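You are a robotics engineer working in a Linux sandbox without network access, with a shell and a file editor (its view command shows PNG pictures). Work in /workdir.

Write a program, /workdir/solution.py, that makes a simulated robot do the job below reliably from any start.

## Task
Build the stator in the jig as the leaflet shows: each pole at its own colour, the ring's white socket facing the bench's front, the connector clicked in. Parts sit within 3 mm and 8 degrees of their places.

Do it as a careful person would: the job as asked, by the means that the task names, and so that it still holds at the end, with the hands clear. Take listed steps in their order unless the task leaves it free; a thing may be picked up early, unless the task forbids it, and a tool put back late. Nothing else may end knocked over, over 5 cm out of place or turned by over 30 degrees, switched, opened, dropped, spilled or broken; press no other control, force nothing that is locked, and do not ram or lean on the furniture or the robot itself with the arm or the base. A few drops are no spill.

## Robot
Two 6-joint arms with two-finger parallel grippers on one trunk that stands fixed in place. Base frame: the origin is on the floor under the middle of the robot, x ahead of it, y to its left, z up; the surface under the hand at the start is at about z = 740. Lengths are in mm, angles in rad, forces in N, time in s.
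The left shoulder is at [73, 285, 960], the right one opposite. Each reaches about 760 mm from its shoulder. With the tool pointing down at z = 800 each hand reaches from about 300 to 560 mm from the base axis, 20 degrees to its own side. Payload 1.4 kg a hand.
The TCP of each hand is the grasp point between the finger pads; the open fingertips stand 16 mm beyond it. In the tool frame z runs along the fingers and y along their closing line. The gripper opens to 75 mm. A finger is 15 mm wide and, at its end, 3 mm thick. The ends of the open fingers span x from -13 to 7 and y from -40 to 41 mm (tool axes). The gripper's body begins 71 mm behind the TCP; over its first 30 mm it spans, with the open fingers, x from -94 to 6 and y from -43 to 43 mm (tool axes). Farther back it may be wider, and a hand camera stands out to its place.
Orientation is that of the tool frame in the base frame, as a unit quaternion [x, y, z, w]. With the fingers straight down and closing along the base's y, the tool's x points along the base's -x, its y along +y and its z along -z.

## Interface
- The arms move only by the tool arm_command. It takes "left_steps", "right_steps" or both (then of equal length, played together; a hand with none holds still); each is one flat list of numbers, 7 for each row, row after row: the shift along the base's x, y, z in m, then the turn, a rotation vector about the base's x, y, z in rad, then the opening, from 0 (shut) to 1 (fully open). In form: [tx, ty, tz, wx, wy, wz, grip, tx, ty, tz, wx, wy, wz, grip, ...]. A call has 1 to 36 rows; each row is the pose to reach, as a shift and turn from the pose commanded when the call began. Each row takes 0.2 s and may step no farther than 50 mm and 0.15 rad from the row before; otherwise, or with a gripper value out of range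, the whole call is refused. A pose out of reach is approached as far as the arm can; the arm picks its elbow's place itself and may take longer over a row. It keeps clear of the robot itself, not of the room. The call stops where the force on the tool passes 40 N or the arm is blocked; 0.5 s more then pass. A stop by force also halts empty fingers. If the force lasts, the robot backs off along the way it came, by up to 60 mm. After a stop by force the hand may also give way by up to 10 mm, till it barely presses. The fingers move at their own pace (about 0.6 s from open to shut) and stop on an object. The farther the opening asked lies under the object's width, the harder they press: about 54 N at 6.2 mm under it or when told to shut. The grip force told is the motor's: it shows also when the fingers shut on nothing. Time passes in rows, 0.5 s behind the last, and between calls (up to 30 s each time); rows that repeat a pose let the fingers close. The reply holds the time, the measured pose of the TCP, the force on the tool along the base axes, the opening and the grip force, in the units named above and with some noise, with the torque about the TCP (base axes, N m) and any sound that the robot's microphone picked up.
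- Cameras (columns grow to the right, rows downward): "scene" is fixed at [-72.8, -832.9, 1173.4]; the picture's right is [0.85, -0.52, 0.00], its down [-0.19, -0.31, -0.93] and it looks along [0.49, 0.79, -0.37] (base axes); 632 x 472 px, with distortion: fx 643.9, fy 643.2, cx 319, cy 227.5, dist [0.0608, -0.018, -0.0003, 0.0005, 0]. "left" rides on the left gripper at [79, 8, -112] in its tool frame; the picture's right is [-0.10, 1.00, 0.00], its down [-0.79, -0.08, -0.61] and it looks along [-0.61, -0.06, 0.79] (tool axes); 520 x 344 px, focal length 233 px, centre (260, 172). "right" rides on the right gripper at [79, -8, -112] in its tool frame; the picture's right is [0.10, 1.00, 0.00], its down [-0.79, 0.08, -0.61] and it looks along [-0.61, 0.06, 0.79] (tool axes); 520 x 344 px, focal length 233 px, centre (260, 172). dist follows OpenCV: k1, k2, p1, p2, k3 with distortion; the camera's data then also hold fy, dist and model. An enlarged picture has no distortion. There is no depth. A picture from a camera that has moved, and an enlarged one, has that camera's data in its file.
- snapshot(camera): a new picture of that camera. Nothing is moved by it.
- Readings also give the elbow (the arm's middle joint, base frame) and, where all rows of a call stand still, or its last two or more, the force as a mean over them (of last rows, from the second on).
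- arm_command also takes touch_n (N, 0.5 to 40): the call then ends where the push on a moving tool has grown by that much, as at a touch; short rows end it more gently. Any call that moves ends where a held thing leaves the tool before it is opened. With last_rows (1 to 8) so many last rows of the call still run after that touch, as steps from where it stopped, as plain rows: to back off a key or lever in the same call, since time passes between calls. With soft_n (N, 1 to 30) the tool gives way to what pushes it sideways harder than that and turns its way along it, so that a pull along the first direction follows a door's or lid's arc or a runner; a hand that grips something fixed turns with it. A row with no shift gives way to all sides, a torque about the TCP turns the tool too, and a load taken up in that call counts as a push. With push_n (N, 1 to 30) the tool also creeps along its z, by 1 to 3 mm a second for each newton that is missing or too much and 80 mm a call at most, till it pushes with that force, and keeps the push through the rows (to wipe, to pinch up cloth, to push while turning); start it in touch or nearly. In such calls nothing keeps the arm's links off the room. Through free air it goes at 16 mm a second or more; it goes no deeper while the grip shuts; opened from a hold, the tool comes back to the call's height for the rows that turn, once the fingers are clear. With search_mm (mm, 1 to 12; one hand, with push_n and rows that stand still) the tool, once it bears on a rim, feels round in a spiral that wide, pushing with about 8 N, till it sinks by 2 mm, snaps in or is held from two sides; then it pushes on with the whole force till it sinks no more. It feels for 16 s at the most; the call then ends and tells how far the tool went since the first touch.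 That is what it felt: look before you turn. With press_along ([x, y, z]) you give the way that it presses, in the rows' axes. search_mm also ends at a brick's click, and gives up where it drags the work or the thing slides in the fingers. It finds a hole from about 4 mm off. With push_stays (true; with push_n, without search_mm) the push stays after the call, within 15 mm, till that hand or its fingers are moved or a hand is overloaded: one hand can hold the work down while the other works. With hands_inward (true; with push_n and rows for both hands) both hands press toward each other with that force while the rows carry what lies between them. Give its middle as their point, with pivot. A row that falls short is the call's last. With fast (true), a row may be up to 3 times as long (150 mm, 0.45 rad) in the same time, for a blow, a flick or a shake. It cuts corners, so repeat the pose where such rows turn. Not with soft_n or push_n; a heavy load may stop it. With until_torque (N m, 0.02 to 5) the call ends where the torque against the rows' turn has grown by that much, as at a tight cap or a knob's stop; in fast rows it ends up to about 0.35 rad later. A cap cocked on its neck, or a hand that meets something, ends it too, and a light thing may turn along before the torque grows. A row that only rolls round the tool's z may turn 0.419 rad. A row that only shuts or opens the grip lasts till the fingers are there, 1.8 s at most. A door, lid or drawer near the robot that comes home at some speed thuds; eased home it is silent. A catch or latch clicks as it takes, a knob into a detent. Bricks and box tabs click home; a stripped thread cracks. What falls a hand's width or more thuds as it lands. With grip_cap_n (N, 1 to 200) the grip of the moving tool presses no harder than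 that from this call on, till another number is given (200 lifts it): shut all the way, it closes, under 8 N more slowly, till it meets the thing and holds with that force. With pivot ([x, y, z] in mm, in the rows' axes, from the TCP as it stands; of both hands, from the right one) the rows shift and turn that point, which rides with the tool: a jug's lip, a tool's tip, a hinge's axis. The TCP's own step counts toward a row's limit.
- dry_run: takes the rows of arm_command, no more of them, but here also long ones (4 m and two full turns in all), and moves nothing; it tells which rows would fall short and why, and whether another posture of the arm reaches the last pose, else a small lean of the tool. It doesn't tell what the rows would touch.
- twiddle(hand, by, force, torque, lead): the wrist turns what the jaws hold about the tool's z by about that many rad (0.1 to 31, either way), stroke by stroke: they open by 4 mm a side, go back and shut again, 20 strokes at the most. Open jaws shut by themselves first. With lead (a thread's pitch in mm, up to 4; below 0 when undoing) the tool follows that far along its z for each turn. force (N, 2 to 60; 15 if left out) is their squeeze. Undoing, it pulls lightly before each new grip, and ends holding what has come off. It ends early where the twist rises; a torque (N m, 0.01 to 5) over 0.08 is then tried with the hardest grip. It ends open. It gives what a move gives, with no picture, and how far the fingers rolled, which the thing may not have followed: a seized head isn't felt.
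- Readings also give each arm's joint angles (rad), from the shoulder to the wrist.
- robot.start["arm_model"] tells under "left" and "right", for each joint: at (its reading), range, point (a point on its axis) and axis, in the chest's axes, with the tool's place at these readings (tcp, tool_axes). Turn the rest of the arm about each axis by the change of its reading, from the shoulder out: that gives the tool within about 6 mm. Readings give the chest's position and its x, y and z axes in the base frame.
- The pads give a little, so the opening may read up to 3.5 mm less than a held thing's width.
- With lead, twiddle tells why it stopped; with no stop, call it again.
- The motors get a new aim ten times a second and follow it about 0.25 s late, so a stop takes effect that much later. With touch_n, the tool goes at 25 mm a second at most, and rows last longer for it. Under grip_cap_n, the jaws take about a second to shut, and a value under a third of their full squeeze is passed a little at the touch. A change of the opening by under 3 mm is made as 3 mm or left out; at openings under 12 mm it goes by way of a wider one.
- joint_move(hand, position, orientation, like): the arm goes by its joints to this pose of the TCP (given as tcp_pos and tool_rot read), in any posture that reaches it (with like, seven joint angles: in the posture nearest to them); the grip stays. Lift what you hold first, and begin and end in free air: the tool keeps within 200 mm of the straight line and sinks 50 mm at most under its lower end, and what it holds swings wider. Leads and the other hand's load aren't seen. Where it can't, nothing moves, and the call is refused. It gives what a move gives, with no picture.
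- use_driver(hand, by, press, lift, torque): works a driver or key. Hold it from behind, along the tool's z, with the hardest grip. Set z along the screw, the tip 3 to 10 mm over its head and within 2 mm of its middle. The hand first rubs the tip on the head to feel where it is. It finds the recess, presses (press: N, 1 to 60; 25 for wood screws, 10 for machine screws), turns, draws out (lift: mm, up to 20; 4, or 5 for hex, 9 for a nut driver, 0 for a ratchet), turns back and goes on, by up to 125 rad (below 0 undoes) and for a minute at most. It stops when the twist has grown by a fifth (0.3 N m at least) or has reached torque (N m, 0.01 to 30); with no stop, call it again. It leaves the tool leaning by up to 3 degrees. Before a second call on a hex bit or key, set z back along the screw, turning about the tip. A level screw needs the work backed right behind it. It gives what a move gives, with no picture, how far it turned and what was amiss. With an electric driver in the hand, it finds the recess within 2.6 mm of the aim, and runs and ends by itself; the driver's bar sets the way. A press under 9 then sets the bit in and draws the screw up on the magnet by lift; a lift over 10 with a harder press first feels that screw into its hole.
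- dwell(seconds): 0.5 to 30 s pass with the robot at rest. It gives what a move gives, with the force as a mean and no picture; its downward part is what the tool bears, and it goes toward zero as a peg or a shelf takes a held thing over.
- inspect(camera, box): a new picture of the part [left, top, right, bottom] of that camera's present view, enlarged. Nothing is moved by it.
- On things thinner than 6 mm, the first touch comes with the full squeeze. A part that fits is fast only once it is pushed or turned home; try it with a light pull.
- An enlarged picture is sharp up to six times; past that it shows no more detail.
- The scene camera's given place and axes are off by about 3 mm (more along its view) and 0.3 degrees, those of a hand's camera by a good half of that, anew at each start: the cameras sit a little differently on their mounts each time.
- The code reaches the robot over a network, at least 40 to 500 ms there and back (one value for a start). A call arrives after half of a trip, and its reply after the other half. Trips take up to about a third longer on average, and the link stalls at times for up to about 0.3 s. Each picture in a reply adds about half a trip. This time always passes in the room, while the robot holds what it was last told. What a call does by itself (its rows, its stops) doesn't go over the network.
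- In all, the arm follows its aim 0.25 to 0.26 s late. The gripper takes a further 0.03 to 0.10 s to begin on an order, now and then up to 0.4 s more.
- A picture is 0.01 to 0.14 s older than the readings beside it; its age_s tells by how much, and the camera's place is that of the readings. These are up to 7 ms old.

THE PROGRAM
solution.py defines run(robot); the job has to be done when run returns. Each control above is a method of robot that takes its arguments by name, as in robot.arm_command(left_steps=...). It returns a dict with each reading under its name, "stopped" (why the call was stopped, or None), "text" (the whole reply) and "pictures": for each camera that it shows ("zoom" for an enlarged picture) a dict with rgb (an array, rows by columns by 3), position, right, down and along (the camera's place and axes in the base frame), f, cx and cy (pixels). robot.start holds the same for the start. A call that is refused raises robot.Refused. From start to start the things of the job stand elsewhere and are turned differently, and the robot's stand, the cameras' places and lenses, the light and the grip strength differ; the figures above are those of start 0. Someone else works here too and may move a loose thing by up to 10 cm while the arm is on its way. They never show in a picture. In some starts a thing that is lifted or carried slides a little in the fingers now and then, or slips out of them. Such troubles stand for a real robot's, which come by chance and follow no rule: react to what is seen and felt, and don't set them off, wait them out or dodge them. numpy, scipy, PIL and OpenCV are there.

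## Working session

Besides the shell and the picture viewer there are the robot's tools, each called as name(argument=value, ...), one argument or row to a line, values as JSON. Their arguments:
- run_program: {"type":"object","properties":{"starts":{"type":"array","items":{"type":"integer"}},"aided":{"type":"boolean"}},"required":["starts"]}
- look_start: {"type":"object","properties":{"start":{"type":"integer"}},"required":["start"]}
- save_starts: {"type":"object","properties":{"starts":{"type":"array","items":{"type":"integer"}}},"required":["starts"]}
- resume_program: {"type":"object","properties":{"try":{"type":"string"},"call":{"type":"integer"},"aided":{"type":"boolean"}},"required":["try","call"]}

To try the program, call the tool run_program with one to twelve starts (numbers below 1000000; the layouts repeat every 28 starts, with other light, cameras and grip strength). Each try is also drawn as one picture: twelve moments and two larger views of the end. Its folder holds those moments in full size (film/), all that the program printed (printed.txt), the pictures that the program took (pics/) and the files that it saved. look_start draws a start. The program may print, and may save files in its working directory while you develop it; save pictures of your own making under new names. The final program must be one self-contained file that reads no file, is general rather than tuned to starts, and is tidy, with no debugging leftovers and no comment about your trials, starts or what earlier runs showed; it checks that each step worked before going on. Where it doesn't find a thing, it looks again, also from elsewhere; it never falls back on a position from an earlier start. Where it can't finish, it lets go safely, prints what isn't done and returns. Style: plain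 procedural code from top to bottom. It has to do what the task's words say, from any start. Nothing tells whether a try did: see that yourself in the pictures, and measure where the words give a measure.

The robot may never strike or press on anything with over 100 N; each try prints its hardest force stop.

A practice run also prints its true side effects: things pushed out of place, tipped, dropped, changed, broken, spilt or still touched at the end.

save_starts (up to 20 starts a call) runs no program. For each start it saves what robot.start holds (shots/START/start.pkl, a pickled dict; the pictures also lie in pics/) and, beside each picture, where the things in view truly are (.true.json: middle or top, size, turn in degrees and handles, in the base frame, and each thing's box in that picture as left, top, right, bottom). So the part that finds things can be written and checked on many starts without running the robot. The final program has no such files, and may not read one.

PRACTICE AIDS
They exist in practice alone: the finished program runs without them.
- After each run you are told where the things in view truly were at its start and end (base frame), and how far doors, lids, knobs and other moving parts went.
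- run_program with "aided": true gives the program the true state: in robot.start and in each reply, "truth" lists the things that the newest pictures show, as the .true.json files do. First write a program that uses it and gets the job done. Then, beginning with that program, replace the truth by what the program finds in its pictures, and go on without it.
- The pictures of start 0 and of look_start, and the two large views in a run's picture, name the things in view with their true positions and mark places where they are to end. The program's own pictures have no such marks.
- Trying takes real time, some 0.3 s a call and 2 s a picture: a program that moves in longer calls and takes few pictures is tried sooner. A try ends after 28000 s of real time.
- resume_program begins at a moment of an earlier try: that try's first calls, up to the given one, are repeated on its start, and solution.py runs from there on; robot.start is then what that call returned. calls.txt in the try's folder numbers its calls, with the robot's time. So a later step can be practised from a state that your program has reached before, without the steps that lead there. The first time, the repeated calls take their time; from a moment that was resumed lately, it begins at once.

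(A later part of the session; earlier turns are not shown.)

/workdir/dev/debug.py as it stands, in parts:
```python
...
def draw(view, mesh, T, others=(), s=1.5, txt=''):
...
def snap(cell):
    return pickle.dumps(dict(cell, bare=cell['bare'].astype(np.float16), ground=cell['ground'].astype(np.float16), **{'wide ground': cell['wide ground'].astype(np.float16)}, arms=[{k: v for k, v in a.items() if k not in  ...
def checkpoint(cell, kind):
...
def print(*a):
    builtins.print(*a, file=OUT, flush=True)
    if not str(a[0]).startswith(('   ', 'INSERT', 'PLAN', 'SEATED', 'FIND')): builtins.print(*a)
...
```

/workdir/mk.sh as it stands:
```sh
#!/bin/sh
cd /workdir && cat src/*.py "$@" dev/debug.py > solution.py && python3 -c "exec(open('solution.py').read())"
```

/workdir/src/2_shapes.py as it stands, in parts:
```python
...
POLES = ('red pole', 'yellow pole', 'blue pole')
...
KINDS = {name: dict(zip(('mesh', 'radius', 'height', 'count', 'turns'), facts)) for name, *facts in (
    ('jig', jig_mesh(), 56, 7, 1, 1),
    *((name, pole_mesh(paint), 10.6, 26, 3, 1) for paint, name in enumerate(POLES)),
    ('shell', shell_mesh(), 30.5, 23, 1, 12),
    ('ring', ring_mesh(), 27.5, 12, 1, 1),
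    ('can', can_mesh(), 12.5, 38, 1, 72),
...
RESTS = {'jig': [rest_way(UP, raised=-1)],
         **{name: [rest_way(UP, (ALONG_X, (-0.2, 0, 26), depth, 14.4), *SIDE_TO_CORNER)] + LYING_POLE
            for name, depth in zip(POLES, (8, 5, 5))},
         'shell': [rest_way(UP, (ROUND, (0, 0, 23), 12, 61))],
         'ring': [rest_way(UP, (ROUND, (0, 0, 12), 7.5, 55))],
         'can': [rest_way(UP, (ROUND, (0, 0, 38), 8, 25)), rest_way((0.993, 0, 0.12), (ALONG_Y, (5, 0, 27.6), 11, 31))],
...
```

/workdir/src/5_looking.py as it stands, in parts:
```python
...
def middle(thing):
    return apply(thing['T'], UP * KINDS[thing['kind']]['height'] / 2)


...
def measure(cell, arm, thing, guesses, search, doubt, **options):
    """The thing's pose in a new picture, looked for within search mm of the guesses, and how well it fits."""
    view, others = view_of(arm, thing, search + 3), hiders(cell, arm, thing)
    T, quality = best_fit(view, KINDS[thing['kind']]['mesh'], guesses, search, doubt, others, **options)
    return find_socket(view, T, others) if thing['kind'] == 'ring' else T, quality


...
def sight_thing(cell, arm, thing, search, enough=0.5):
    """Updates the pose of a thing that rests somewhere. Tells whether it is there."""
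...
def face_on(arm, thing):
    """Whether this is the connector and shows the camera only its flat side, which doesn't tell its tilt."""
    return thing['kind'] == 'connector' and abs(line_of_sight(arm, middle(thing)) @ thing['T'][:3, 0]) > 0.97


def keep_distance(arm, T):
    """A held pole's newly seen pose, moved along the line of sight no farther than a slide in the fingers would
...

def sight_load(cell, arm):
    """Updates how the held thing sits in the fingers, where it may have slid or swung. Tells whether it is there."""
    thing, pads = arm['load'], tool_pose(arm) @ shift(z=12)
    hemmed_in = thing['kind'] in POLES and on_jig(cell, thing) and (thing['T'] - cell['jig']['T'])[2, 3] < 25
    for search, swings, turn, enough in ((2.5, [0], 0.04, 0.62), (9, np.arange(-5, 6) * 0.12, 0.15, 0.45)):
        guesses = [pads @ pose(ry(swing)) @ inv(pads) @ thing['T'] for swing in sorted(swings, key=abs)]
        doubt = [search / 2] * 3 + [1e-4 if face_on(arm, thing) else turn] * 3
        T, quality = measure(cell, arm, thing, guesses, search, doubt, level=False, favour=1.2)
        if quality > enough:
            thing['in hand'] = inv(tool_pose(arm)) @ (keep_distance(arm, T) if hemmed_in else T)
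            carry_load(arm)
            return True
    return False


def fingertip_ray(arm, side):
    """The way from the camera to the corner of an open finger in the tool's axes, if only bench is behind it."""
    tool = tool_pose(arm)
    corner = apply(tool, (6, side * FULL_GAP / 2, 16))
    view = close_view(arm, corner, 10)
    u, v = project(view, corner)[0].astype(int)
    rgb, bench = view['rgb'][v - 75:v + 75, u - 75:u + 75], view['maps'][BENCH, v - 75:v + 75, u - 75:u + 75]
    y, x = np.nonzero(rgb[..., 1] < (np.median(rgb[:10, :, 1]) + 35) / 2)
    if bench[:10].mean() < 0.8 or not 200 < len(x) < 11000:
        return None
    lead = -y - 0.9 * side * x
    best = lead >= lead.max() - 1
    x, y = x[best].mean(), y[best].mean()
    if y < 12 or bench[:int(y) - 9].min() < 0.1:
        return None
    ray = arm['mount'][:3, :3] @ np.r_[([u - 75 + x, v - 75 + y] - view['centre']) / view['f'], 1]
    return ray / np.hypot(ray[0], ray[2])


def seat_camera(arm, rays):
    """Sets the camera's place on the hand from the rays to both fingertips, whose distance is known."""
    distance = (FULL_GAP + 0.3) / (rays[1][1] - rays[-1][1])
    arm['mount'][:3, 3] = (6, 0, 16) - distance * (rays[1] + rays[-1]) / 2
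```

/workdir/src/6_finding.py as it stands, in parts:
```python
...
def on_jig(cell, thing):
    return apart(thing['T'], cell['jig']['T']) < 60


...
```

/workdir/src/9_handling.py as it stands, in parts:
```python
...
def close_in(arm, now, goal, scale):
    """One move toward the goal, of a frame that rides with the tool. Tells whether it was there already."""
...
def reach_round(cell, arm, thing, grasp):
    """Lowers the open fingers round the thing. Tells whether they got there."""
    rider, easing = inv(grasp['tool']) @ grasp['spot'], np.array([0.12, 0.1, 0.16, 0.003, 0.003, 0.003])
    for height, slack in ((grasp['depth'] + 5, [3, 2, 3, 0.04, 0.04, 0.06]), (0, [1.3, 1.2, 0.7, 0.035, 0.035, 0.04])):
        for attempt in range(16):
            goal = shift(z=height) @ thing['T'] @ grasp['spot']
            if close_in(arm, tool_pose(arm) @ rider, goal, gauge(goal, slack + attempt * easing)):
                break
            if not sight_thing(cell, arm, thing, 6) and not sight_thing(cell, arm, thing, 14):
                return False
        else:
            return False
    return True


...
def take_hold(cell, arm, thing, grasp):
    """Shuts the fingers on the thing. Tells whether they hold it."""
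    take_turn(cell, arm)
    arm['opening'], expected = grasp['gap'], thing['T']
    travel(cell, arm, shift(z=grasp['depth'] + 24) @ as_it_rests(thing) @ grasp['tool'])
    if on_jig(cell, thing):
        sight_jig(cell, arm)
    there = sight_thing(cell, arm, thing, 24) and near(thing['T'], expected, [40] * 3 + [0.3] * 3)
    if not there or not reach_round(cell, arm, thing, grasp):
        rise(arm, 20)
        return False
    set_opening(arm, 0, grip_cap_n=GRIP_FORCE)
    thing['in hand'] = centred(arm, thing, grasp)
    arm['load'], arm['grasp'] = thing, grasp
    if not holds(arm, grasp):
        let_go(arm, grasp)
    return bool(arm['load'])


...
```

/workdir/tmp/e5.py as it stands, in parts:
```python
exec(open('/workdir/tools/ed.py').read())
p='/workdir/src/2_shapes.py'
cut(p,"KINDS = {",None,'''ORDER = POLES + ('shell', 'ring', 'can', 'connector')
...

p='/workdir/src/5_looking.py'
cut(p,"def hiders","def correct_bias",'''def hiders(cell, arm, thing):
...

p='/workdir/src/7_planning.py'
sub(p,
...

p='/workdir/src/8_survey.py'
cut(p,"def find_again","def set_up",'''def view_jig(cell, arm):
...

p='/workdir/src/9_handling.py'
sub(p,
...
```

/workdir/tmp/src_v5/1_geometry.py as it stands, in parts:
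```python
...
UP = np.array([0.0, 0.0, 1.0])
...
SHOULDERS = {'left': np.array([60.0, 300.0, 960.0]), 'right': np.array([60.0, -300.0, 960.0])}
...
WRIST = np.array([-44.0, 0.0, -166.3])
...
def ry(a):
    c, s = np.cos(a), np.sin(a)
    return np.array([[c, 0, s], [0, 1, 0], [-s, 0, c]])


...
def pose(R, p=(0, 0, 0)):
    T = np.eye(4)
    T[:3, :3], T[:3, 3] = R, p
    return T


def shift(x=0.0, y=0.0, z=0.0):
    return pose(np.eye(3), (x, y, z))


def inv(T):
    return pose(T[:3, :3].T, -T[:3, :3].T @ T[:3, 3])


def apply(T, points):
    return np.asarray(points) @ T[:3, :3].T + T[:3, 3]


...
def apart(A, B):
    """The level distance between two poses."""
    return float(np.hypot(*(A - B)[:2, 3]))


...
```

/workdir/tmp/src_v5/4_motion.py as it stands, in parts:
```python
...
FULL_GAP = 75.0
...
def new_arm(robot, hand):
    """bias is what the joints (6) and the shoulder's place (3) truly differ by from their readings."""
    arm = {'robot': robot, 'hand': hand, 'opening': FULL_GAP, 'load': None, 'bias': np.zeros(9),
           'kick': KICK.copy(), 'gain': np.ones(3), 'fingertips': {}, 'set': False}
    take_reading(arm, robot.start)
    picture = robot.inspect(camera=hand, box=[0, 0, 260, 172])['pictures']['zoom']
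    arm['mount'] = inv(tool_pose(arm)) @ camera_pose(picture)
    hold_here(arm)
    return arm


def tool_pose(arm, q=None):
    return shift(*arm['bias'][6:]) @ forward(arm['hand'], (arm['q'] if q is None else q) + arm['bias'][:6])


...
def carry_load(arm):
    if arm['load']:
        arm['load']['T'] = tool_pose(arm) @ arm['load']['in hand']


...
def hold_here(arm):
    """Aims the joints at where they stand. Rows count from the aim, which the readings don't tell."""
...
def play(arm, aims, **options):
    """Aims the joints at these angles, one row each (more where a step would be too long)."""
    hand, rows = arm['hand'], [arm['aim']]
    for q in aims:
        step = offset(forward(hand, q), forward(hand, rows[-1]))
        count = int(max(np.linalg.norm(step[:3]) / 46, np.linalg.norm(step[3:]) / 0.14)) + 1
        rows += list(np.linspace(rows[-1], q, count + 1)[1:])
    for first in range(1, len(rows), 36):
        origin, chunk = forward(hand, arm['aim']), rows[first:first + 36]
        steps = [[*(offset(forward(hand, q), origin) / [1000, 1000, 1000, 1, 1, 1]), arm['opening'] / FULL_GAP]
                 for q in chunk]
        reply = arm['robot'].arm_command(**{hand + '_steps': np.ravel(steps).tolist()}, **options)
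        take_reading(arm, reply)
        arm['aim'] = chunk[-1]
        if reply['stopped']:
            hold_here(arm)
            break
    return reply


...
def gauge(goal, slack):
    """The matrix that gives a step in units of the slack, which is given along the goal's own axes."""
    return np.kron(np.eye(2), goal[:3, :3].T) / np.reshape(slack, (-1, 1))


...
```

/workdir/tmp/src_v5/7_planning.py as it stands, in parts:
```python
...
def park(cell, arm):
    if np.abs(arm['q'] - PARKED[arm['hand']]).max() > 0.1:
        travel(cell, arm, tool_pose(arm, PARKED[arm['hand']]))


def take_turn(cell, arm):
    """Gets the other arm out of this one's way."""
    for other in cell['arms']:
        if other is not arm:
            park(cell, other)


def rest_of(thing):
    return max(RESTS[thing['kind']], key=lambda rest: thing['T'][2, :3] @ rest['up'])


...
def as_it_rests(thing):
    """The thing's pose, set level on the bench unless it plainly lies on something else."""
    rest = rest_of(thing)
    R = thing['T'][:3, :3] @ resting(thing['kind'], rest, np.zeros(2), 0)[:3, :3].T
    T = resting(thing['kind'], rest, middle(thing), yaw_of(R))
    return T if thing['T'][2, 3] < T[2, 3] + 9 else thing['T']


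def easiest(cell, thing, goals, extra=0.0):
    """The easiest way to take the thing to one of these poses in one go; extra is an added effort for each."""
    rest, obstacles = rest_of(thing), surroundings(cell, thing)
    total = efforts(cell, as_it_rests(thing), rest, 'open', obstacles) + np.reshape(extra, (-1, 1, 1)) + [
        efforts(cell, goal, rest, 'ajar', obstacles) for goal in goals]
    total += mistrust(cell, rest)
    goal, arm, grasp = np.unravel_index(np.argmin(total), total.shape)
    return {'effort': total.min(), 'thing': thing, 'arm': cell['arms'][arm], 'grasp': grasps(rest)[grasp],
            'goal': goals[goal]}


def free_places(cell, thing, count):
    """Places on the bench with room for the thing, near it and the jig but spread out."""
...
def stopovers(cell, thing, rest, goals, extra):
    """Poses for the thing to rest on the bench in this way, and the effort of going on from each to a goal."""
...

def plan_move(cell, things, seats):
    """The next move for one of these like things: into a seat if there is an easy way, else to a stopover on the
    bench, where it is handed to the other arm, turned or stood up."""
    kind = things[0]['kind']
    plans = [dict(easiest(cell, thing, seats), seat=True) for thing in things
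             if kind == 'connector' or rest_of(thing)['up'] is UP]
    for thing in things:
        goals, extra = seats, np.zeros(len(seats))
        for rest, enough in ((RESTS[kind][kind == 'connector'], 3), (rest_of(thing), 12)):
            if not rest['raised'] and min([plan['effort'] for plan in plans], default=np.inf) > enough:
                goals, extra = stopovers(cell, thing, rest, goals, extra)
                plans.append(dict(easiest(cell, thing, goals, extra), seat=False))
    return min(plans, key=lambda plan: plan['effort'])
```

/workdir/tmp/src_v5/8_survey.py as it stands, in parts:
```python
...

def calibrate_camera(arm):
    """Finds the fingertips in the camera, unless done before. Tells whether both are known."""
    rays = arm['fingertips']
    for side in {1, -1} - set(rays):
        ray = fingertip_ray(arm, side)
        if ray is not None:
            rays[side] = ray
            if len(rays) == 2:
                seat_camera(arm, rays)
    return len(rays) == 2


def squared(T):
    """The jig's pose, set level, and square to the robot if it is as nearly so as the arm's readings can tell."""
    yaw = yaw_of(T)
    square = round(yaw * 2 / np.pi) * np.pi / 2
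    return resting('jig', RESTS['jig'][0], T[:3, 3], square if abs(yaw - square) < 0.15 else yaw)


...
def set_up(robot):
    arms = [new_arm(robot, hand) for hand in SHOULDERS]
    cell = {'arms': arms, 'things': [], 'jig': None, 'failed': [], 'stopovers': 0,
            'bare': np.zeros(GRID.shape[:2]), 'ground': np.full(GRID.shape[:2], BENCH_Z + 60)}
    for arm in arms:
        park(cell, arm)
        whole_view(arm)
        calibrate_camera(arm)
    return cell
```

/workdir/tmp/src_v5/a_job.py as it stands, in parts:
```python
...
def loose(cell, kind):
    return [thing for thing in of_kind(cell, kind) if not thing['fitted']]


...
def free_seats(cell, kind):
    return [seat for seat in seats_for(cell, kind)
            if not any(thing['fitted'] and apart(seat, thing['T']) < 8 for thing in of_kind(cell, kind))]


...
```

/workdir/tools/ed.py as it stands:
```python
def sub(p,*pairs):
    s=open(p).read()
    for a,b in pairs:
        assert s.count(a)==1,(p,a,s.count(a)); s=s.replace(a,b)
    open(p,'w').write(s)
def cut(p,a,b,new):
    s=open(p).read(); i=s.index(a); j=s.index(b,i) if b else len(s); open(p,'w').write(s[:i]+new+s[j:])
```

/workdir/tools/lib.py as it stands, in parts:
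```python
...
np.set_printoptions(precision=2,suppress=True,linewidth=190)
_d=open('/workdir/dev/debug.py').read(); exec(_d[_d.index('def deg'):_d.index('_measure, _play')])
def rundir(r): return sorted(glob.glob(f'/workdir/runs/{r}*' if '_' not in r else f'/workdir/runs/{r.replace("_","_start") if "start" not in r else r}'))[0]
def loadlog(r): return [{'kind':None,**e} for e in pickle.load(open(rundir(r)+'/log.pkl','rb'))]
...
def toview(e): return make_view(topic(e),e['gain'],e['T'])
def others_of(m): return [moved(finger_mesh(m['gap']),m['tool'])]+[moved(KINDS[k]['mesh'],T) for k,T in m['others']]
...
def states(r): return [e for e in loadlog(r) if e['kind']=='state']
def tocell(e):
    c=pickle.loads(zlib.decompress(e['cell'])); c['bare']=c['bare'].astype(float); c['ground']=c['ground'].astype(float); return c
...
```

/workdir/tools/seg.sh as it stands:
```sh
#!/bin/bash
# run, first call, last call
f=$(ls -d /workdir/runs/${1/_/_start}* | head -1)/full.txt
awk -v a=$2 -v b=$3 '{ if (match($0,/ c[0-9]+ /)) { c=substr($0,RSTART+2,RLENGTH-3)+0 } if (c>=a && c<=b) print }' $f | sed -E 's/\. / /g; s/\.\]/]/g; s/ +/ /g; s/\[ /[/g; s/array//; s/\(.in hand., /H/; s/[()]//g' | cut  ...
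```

View /workdir/tmp/a.png

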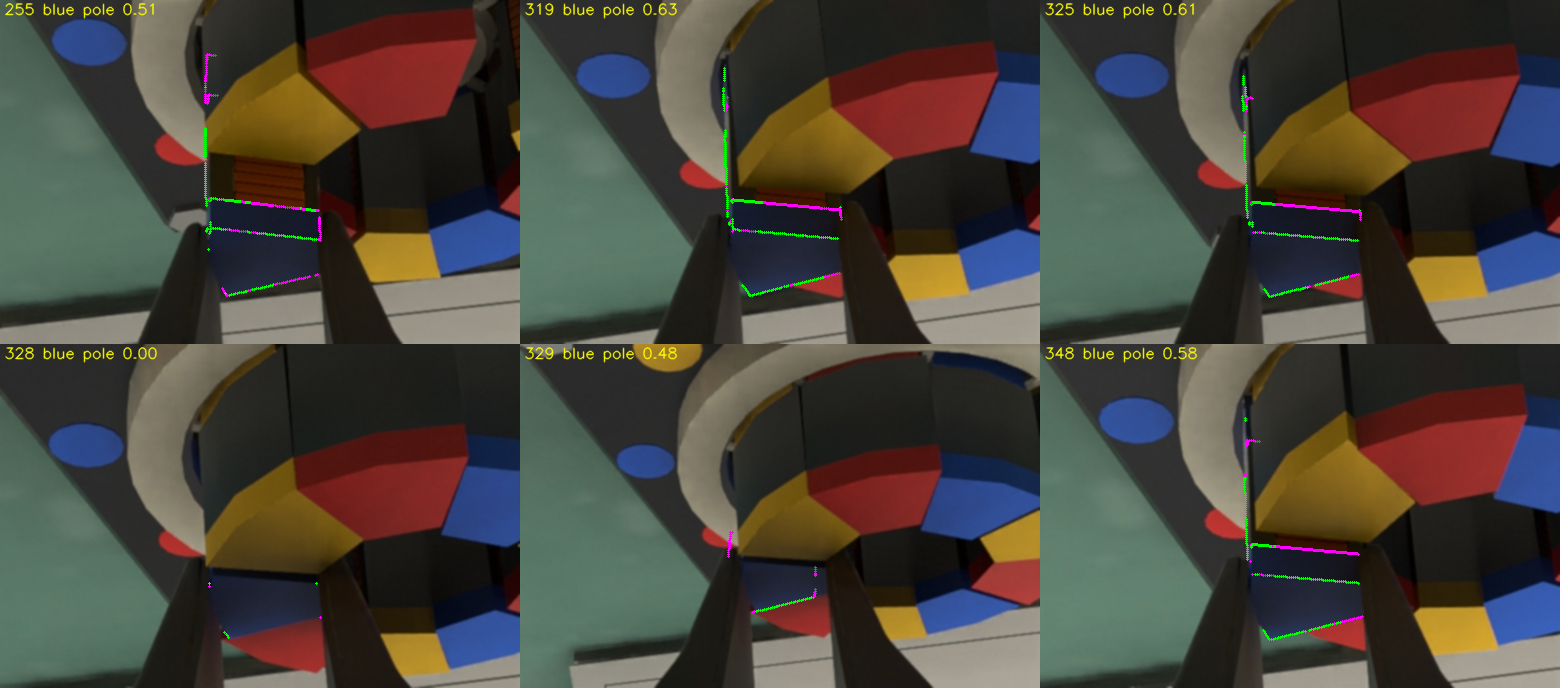

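```bash
cd /workdir && tools/seg.sh 027_66 696 716 125 | head -22; echo; tools/seg.sh 027_34 871 893 125 | head -24
```

```text
 move c696 t=994.2 right rows 10 to [230.09 -408.23 1000.63] err [2 5 6 -1 -4 -3] [-0.12 1.25 -2.3 ] gap 74.5
 move c697 t=1001.6 left rows 32 to [314.34 133.25 787.64] err [-13 1 16 -17 -1 -23] [-6.42 -2.22 -2.19] gap 28.6
 #431 yellow pole q=1.00 [-0.75 -3.69 1.38 0.09 -0.81 0.32] 
 move c699 t=1004.0 left rows 5 to [313.21 128.76 769.32] err [-13 9 15 -26 6 -21] [-6.52 -3.02 -2.39] gap 28.6
 #432 yellow pole q=0.89 [-0.53 -0.44 0.16 0.05 -0.31 0.19] 
 tap c701 miss [2.6 6.41 -1.29 -1.19 0.57 -0.24] want [8 -10 0 -5 -12 7] got [-1 -8 12 -31 -15 -9] gap 28.6
 #433 yellow pole q=0.89 [-0.35 0.24 -0.2 0.01 0.04 0.13] 
 tap c703 miss [2.05 2.3 -0.02 0.16 0.37 0.31] want [9 0 0 -2 0 3] got [-6 0 16 -37 0 -14] gap 28.6
 #434 yellow pole q=0.90 [-0.52 -0.49 0.06 -0 0 -0.15] 
 tap c705 miss [3.27 2.93 0.81 0.67 0.82 0.71] want [11 0 0 0 -6 4] got [0 1 9 -26 -9 -7] gap 28.6
 #435 yellow pole q=0.92 [0.84 0.86 -0.03 0.01 -0.06 0.18] 
 move c707 t=1010.3 left rows 4 to [314.59 128.08 759.49] err [-12 1 16 -35 6 -33] [-4.34 -3.84 0.76] gap 28.8
 #436 yellow pole q=0.81 [-0.46 -3.09 -0.63 -0.04 -0.13 -0.13] 
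 tap c709 miss [0.84 3.57 2.27 -0.69 0.75 0.57] want [-9 0 0 -10 -31 9] got [-14 -6 12 -24 -14 -7] gap 28.6
 #437 yellow pole q=0.72 [-0.18 1.65 1.29 0.1 0.05 -0.19] 
 tap c711 miss [4.46 4.33 2.07 0.26 0.62 0.6 ] want [10 0 0 0 -17 17] got [2 0 9 -18 -1 1] gap 28.6
 #438 yellow pole q=0.74 [0.46 0.49 0.19 -0.06 0 0.13] 
 tap c713 miss [4.19 4.53 2.25 0.8 0.7 0.6 ] want [7 0 0 -5 -23 2] got [0 2 7 -22 -5 -12] gap 28.6
 #439 yellow pole q=0.69 [-0.29 0.06 -0.88 0.79 0.02 0.45] 
 tap c715 miss [3.82 3.11 2.81 1.06 1.59 0.91] want [0 0 0 0 -30 5] got [-7 -2 10 -21 -13 -9] gap 28.6
 #440 yellow pole q=0.78 [0.39 -0.3 0.58 -0.12 0.04 0.28] 

 move c871 t=1273.3 right rows 11 to [417.44 -33.46 794.16] err [0 -2 4 -6 3 2] [0.69 0.02 -0.26] gap 31.5
 #506 blue pole q=0.93 [0.45 2.19 -0.9 -0.75 -0.19 0.03] 
 move c873 t=1276.0 right rows 5 to [416.93 -32.52 793.15] err [-3 -36 -7 38 -4 -5] [-0.21 -1.34 19.02] gap 31.7
 #507 blue pole q=0.95 [-0.31 1.09 -0.03 -0.02 -0.04 0.02] 
 move c875 t=1278.3 right rows 5 to [416.47 -31.99 792.97] err [-2 -38 -4 37 2 -7] [-0.35 -1.88 18.89] gap 31.7
 #508 blue pole q=0.95 [-0.41 0.36 -0.21 -0.06 0.04 0.04] 
 move c877 t=1280.6 right rows 5 to [416.53 -31.87 792.79] err [-3 -37 -5 37 1 -5] [0.1 -2.13 18.9 ] gap 31.7
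 #509 blue pole q=0.95 [-0.04 -0.03 -0.22 -0.01 0 -0.03] 
 move c879 t=1282.8 right rows 5 to [416.13 -32.04 792.86] err [-3 -37 -6 40 1 -4] [-0.26 -2.29 19.18] gap 31.7
 #510 blue pole q=0.96 [-0.57 -0.37 0.01 -0.08 0.1 -0.04] 
 move c881 t=1285.1 right rows 5 to [416.07 -32.08 792.91] err [-3 -35 -9 40 1 -4] [0.22 -1.99 19.18] gap 31.7
 #511 blue pole q=0.95 [0.19 0.02 0.13 0 -0 0.03] 
 move c883 t=1287.3 right rows 5 to [416.55 -31.77 793.33] err [-3 -36 -9 39 1 -4] [0.52 -1.69 19.49] gap 31.7
 #512 blue pole q=0.96 [0.43 0.28 0.49 0.06 -0.11 -0.03] 
 move c885 t=1289.6 right rows 5 to [416.96 -31.51 793.26] err [-3 -35 -9 38 1 -4] [0.52 -1.71 18.97] gap 31.7
 #513 blue pole q=0.94 [0.03 0.03 -0.15 -0.01 0.03 -0 ] 
 move c887 t=1291.8 right rows 5 to [417.29 -31.3 792.67] err [-3 -31 -16 42 1 -4] [0.81 -1.53 18.51] gap 31.7
 #514 blue pole q=0.94 [-0.1 0.01 -0.55 -0.05 0.06 0.02] 
 move c889 t=1294.1 right rows 5 to [417.08 -31.43 793.14] err [-3 -35 -11 40 1 -4] [0.68 -1.67 19.51] gap 31.7
 #515 blue pole q=0.93 [-0.21 -0.16 0.47 -0.04 0.06 0.02] 
 move c891 t=1296.3 right rows 5 to [417.17 -31.57 793.12] err [-3 -35 -10 38 2 -4] [0.97 -1.66 19 ] gap 31.7
 #516 blue pole q=0.93 [0.32 -0.06 0.02 0.01 -0.09 -0.05] 
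 move c893 t=1298.6 right rows 5 to [416.89 -31.56 792.74] err [-3 -32 -14 42 0 -4] [0.38 -1.6 18.64] gap 31.7
 #517 blue pole q=0.96 [-0.14 -0.16 -0.44 -0 0.03 -0.03] 
```

```bash
cd /workdir && cat > /tmp/t5.py <<'E'
exec(open('/workdir/tools/lib.py').read())
ims=[]
for run,ns in (('027_66',(432,436)),('027_34',(507,))):
    L=loadlog(run); P={e['n']:e for e in L if e['kind']=='pic'}; M={e['n']:e for e in L if e['kind']=='measure'}
    for n in ns:
        m=M[n]; v=toview(P[n]); ims.append(draw(v,KINDS[m['what']]['mesh'],m['T'],others_of(m),1,f'{run} {n} {m["hand"]}'))
        print(run,n,'q',m['joints'],'wrist',apply(m['tool'],WRIST),'cam',v['T'][:3,3]); print(m['tool'][:3])
        print([(k,apply(inv(m['tool'])@T,[0,0,KINDS[k]['height']]).round()) for k,T in m['others'] if apart(T,m['T'])<110 and k not in POLES])
    c=tocell([e for e in states(run) if e['call']<P[n]['call']][-1]); print([(t['kind'],middle(t).round().tolist()) for t in c['things'] if not t['fitted']])
pgrid(ims,3,'/workdir/tmp/a.png')
E
python3 /tmp/t5.py; ls runs/027_start66/film; sed -n '700,701p' runs/027_start66/calls.txt | cut -c1-200
```

```text
027_66 432 q [-0.38  0.35  2.67 -0.44  0.75  1.  ] wrist [288.75 229.28 906.76] cam [318.24 262.93 779.73]
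[[  0.14   0.98   0.11 313.21]
 [  0.64   0.    -0.77 128.76]
 [ -0.76   0.18  -0.63 769.32]]
[]
027_66 436 q [-0.38  0.41  2.68 -0.54  0.74  0.98] wrist [287.22 229.08 896.03] cam [317.67 262.37 769.13]
[[  0.14   0.98   0.13 314.59]
 [  0.63   0.01  -0.77 128.08]
 [ -0.76   0.19  -0.62 759.49]]
[]
[('jig', [499.0, -116.0, 758.0]), ('yellow pole', [538.0, -39.0, 746.0]), ('blue pole', [540.0, -5.0, 748.0]), ('blue pole', [405.0, 10.0, 753.0]), ('blue pole', [423.0, 128.0, 754.0]), ('yellow pole', [323.0, 121.0, 746.0]), ('shell', [334.0, -140.0, 751.0]), ('ring', [304.0, -235.0, 748.0]), ('connector', [500.0, -338.0, 745.0]), ('can', [435.0, -430.0, 762.0])]
027_34 507 q [ 0.54  1.1   0.9   1.19 -0.05  0.6 ] wrist [459.79 -35.25 959.72] cam [336.45 -34.85 902.75]
[[ -1.     0.07   0.01 416.93]
 [  0.07   1.    -0.   -32.52]
 [ -0.01  -0.    -1.   793.15]]
[('jig', array([-109.,   46.,   33.])), ('can', array([ 19., -15.,  15.]))]
[('jig', [529.0, 5.0, 758.0]), ('can', [397.0, -46.0, 759.0]), ('connector', [480.0, -246.0, 743.0]), ('shell', [375.0, 195.0, 750.0]), ('ring', [385.0, -163.0, 743.0]), ('blue pole', [425.0, -34.0, 747.0])]
00_0s.png
01_47s.png
02_99s.png
03_144s.png
04_238s.png
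05_349s.png
06_594s.png
07_842s.png
08_1071s.png
09_1264s.png
10_1555s.png
11_1740s.png
700 1004.0 s inspect
701 1005.5 s arm_command
```

View /workdir/runs/027_start66/film.png

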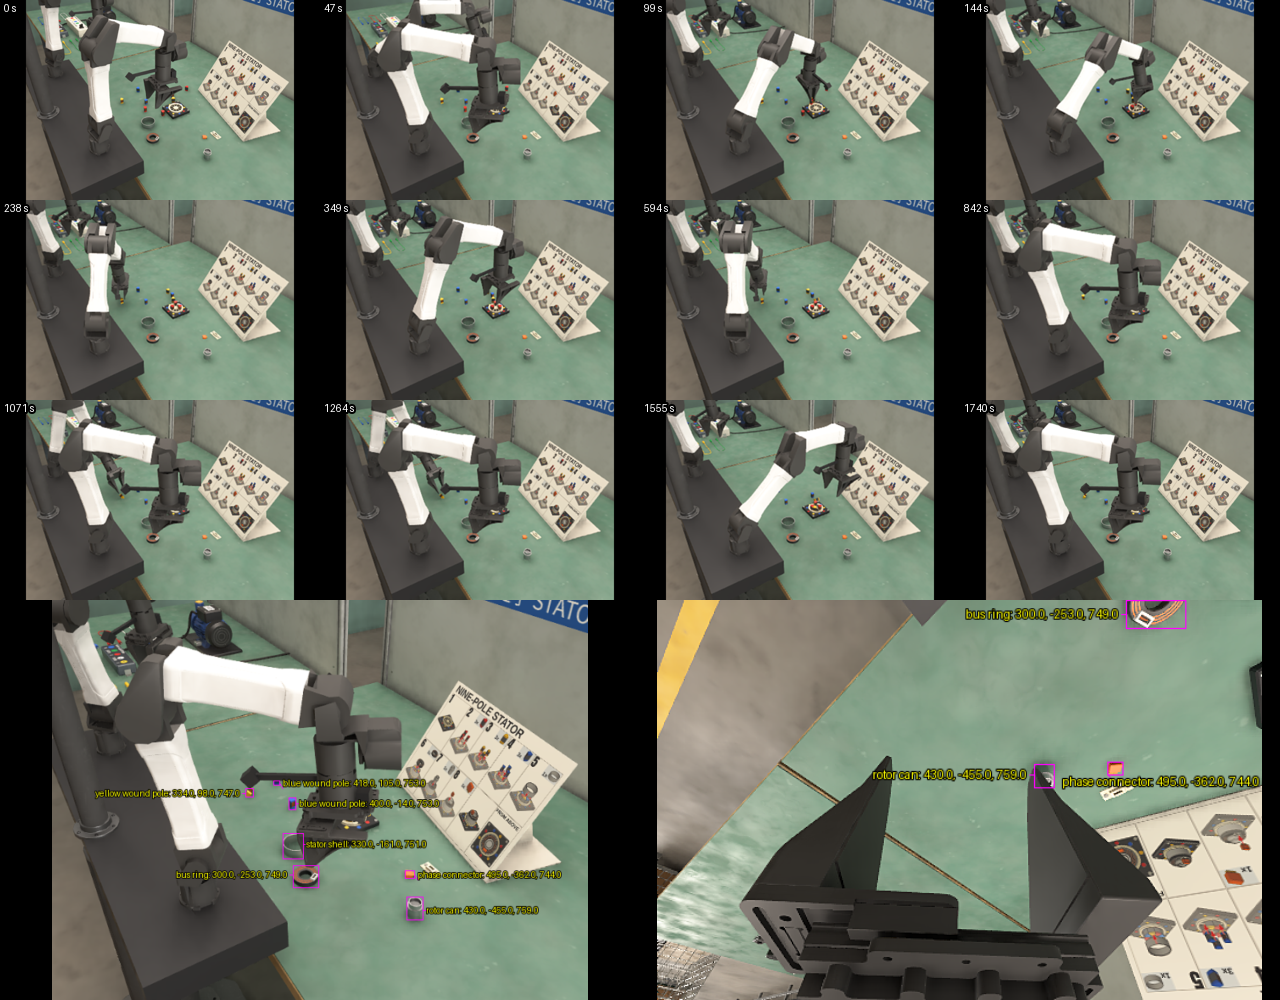

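```bash
cd /workdir && cat > /tmp/t6.py <<'E'
exec(open('/workdir/tools/lib.py').read())
for run,stops in (('027_66',[0,210,311,407,614,1184]),('027_34',[0,363,718,852,999])):
  L=loadlog(run)
  for h in ('left','right'):
    for a,b in zip(stops,stops[1:]):
        E=[e['q']-e['aims'][-1] for e in L if e['kind']=='play' and e['hand']==h and a<e['call']<b and len(e['aims'])>9]
        if E: print(run,h,a,b,len(E),np.rint(np.mean(E,0)*1e3))
E
python3 /tmp/t6.py; sed -n '209,213p' runs/027_start66/calls.txt | cut -c1-200
```

```text
027_66 left 0 210 6 [ 1. -3.  5. -5. -0. -0.]
027_66 left 210 311 3 [  2. -10.  10.  -4.   3.  -0.]
027_66 left 311 407 3 [ -2. -14.  16.  -5.   4.  -4.]
027_66 left 407 614 8 [ -4. -16.  25. -12.   5.  -7.]
027_66 left 614 1184 24 [ -7. -22.  42. -27.   1. -15.]
027_66 right 0 210 15 [ 0. -0. -2.  4.  1.  1.]
027_66 right 210 311 8 [-0. -4.  6. -3.  0. -1.]
027_66 right 311 407 8 [-0.  2. -4.  1. -0.  1.]
027_66 right 407 614 10 [1. 0. 0. 0. 1. 1.]
027_66 right 614 1184 22 [-0.  0.  1. -1.  0. -1.]
027_34 left 0 363 22 [-0.  0. -2.  5. -1. -0.]
027_34 left 363 718 21 [-0. -0. -0.  2. -0.  1.]
027_34 left 718 852 5 [ 0.  4. -6.  3. -1.  0.]
027_34 left 852 999 4 [ -4. -12.  12.  -2.  -6.  -5.]
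027_34 right 0 363 12 [-0. -0.  1.  1.  0.  2.]
027_34 right 363 718 3 [-4. -1. -9.  8. -1.  0.]
027_34 right 718 852 6 [ -3. -13.   3.   5.  -8.   2.]
027_34 right 852 999 7 [-0.  1. -5.  3. -1.  0.]
209 241.4 s arm_command
210 242.2 s joint_move
211 243.3 s arm_command
212 245.3 s arm_command
213 245.3 s inspect
```

```bash
cd /workdir && mkdir -p tmp/src_v6 && cp src/*.py tmp/src_v6/ && python3 - <<'E'
exec(open('tools/ed.py').read())
sub('src/4_motion.py',("""        if reply['stopped']:
            hold_here(arm)
""","""        if reply['stopped']:
            arm['other']['aim'] = arm['other']['q']
            hold_here(arm)
"""),
("""one row each (more where a step would be too long).\"\"\"""","""one row each (more where a step would be too long).
    A stop leaves both arms aimed at where they stand.\"\"\""""),
("'fingertips': {},","'fingertips': {1: [], -1: []},"))
cut('src/7_planning.py','def take_turn','def rest_of','')
sub('src/8_survey.py',("    take_turn(cell, arm)\n","    park(cell, arm['other'])\n"),
("""    arms = [new_arm(robot, hand) for hand in SHOULDERS]
""","""    arms = [new_arm(robot, hand) for hand in SHOULDERS]
    arms[1]['other'], arms[0]['other'] = arms
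"""))
sub('src/9_handling.py',("    take_turn(cell, arm)\n","    park(cell, arm['other'])\n"))
cut('src/8_survey.py','def calibrate_camera','def squared','')
cut('src/5_looking.py','def seat_camera',None,'''def calibrate_camera(arm):
    """Sets the camera's place on the hand from its first few sightings of both fingertips, whose distance is known.
    Tells whether it has seen both."""
    for side, rays in arm['fingertips'].items():
        ray = fingertip_ray(arm, side) if len(rays) < 5 else None
        if ray is not None:
            rays.append(ray)
    if not all(arm['fingertips'].values()):
        return False
    one, other = (np.median(rays, 0) for rays in arm['fingertips'].values())
    arm['mount'][:3, 3] = (6, 0, 16) - (FULL_GAP + 0.3) / (one - other)[1] * (one + other) / 2
    return True


''')
cut('src/5_looking.py','def sight_load','def fingertip_ray','''def neighbours(cell, thing):
    """How many fitted poles this one has come down beside."""
    return sum(other['fitted'] and apart(other['T'], thing['T']) < 19 and (thing['T'] - other['T'])[2, 3] < 25
               for other in cell['things'] if thing['kind'] in POLES)


def sight_load(cell, arm):
    """Updates how the held thing sits in the fingers, where it may have slid or swung. Tells whether it is there.
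    A pole may be hidden by its neighbours, and between two it has no room to swing."""
    thing, pads, beside = arm['load'], tool_pose(arm) @ shift(z=12), neighbours(cell, arm['load'])
    looks = (2.5, [0], 0.04, 0.5 if beside else 0.62), (9, np.arange(-5, 6) * 0.12, 0.15, 0.7 if beside else 0.45)
    for search, swings, turn, enough in looks[:1] if beside > 1 else looks:
        guesses = [pads @ pose(ry(swing)) @ inv(pads) @ thing['T'] for swing in sorted(swings, key=abs)]
        doubt = [search / 2] * 3 + [1e-4 if face_on(arm, thing) else turn] * 3
        T, quality = measure(cell, arm, thing, guesses, search, doubt, level=False, favour=1.2)
        if quality > enough:
            thing['in hand'] = inv(tool_pose(arm)) @ (keep_distance(arm, T) if beside else T)
            carry_load(arm)
            return True
    return beside > 0


''')
sub('src/2_shapes.py',("zip(POLES, (8, 5, 5))","zip(POLES, (8, 7, 6.5))"))
sub('dev/debug.py',("not in ('robot', 'grasp')","not in ('robot', 'grasp', 'other')"))
E
cat tools/resume.py; grep -n "seat_camera\|take_turn" src/*.py dev/debug.py
```

```text
import sys,glob,pickle,base64
# run, call -> dev/resume.py holding the cell at that call
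L=pickle.load(open(sorted(glob.glob(f'/workdir/runs/{sys.argv[1]}*'))[0]+'/log.pkl','rb'))
S=[e for e in L if e.get('kind')=='state']; print([(e['call'],e['next']) for e in S])
if len(sys.argv)>2:
    e=[e for e in S if e['call']==int(sys.argv[2])][0]
    open('/workdir/dev/resume.py','w').write(f"""
def restore(robot):
    import base64, zlib
    cell = pickle.loads(zlib.decompress(base64.b64decode({base64.b64encode(e['cell'])!r})))
    cell['bare'] = cell['bare'].astype(float); cell['ground'] = cell['ground'].astype(float); CALLS[0] = {e['call']}
    for arm in cell['arms']:
        arm['robot'] = robot; take_reading(arm, robot.start); hold_here(arm)
    return cell
def run(robot):
    build(restore(robot))
""")
```

```bash
cd /workdir && python3 - <<'E'
exec(open('tools/ed.py').read())
cut('src/7_planning.py','def plan_move',None,'''def clearing_moves(cell, things):
    """Moves that would each take away a loose part that crowds one of the things."""
    crowd = [other for other in cell['things'] if not on_jig(cell, other) and not rest_of(other)['raised']
             and any(0 < apart(other['T'], thing['T']) < KINDS[other['kind']]['radius'] + 50 for thing in things)]
    return [easiest(cell, other, [shift(*place - middle(other)[:2]) @ as_it_rests(other)
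                                  for place in free_places(cell, other, 9)], 20 + 2 * cell['stopovers'])
            for other in crowd]


def plan_move(cell, things, seats):
    """The next move for one of these like things: into a seat if there is an easy way, else to a stopover on the
    bench, where it is handed to the other arm, turned or stood up; else a move that makes room."""
    kind = things[0]['kind']
    plans = [dict(easiest(cell, thing, seats), seat=True) for thing in things
             if kind == 'connector' or rest_of(thing)['up'] is UP]
    for thing in things:
        goals, extra = seats, np.zeros(len(seats))
        for rest, enough in ((RESTS[kind][kind == 'connector'], 3), (rest_of(thing), 12)):
            if not rest['raised'] and all(plan['effort'] > enough for plan in plans):
                goals, extra = stopovers(cell, thing, rest, goals, extra)
                plans.append(easiest(cell, thing, goals, extra))
    if all(plan['effort'] > 20 for plan in plans):
        plans += clearing_moves(cell, things)
    return min(plans, key=lambda plan: plan['effort'])


''')
sub('src/7_planning.py',("""            'goal': goals[goal]}""","""            'goal': goals[goal], 'seat': False}"""))
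sub('src/9_handling.py',("""            goal = shift(z=height) @ thing['T'] @ grasp['spot']
            if close_in(arm, tool_pose(arm) @ rider, goal, gauge(goal, slack + attempt * easing)):
                break
            if not sight_thing(cell, arm, thing, 6) and not sight_thing(cell, arm, thing, 14):
""","""            now, goal = tool_pose(arm) @ rider, shift(z=height) @ thing['T'] @ grasp['spot']
            if close_in(arm, now, goal, gauge(goal, slack + attempt * easing)):
                break
            blocked = attempt > 3 and (now - goal)[2, 3] > 8
            if blocked or not (sight_thing(cell, arm, thing, 6) or sight_thing(cell, arm, thing, 14)):
"""))
sub('tools/resume.py',("    return cell\n","    cell['arms'][1]['other'], cell['arms'][0]['other'] = cell['arms']\n    return cell\n"))
E
cat > /tmp/t7.py <<'E'
exec(open('/workdir/tools/lib.py').read())
for e in states('027_34')[-2:]:
    c=tocell(e); c['wide ground']=c['wide ground'].astype(float)
    th=loose(c,'blue pole'); t=time.time(); p=plan_move(c,th,free_seats(c,'blue pole'))
    print(e['call'],len(c['failed']),c['stopovers'],p['thing']['kind'],p['effort'],p['arm']['hand'],p['goal'][:3,3],time.time()-t)
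    p['thing']['T']=p['goal']; p=plan_move(c,th,free_seats(c,'blue pole')); print('  then',p['thing']['kind'],p['effort'],p['arm']['hand'],p['goal'][:3,3],p['goal'][2,:3])
E
python3 /tmp/t7.py
```

```text
870 3 0 can 20.498069256514857 right [296. -26. 740.] 10.169994354248047
  then blue pole 20.873765805234285 right [425.26 -25.5  747.42] [1. 0. 0.]
950 4 1 can 22.529973523874776 right [296. -26. 740.] 12.955743789672852
  then blue pole 26.501127088340127 right [381.   -64.   747.42] [1. 0. 0.]
```

```bash
cd /workdir && ./mk.sh
```

```text
(no output)
```

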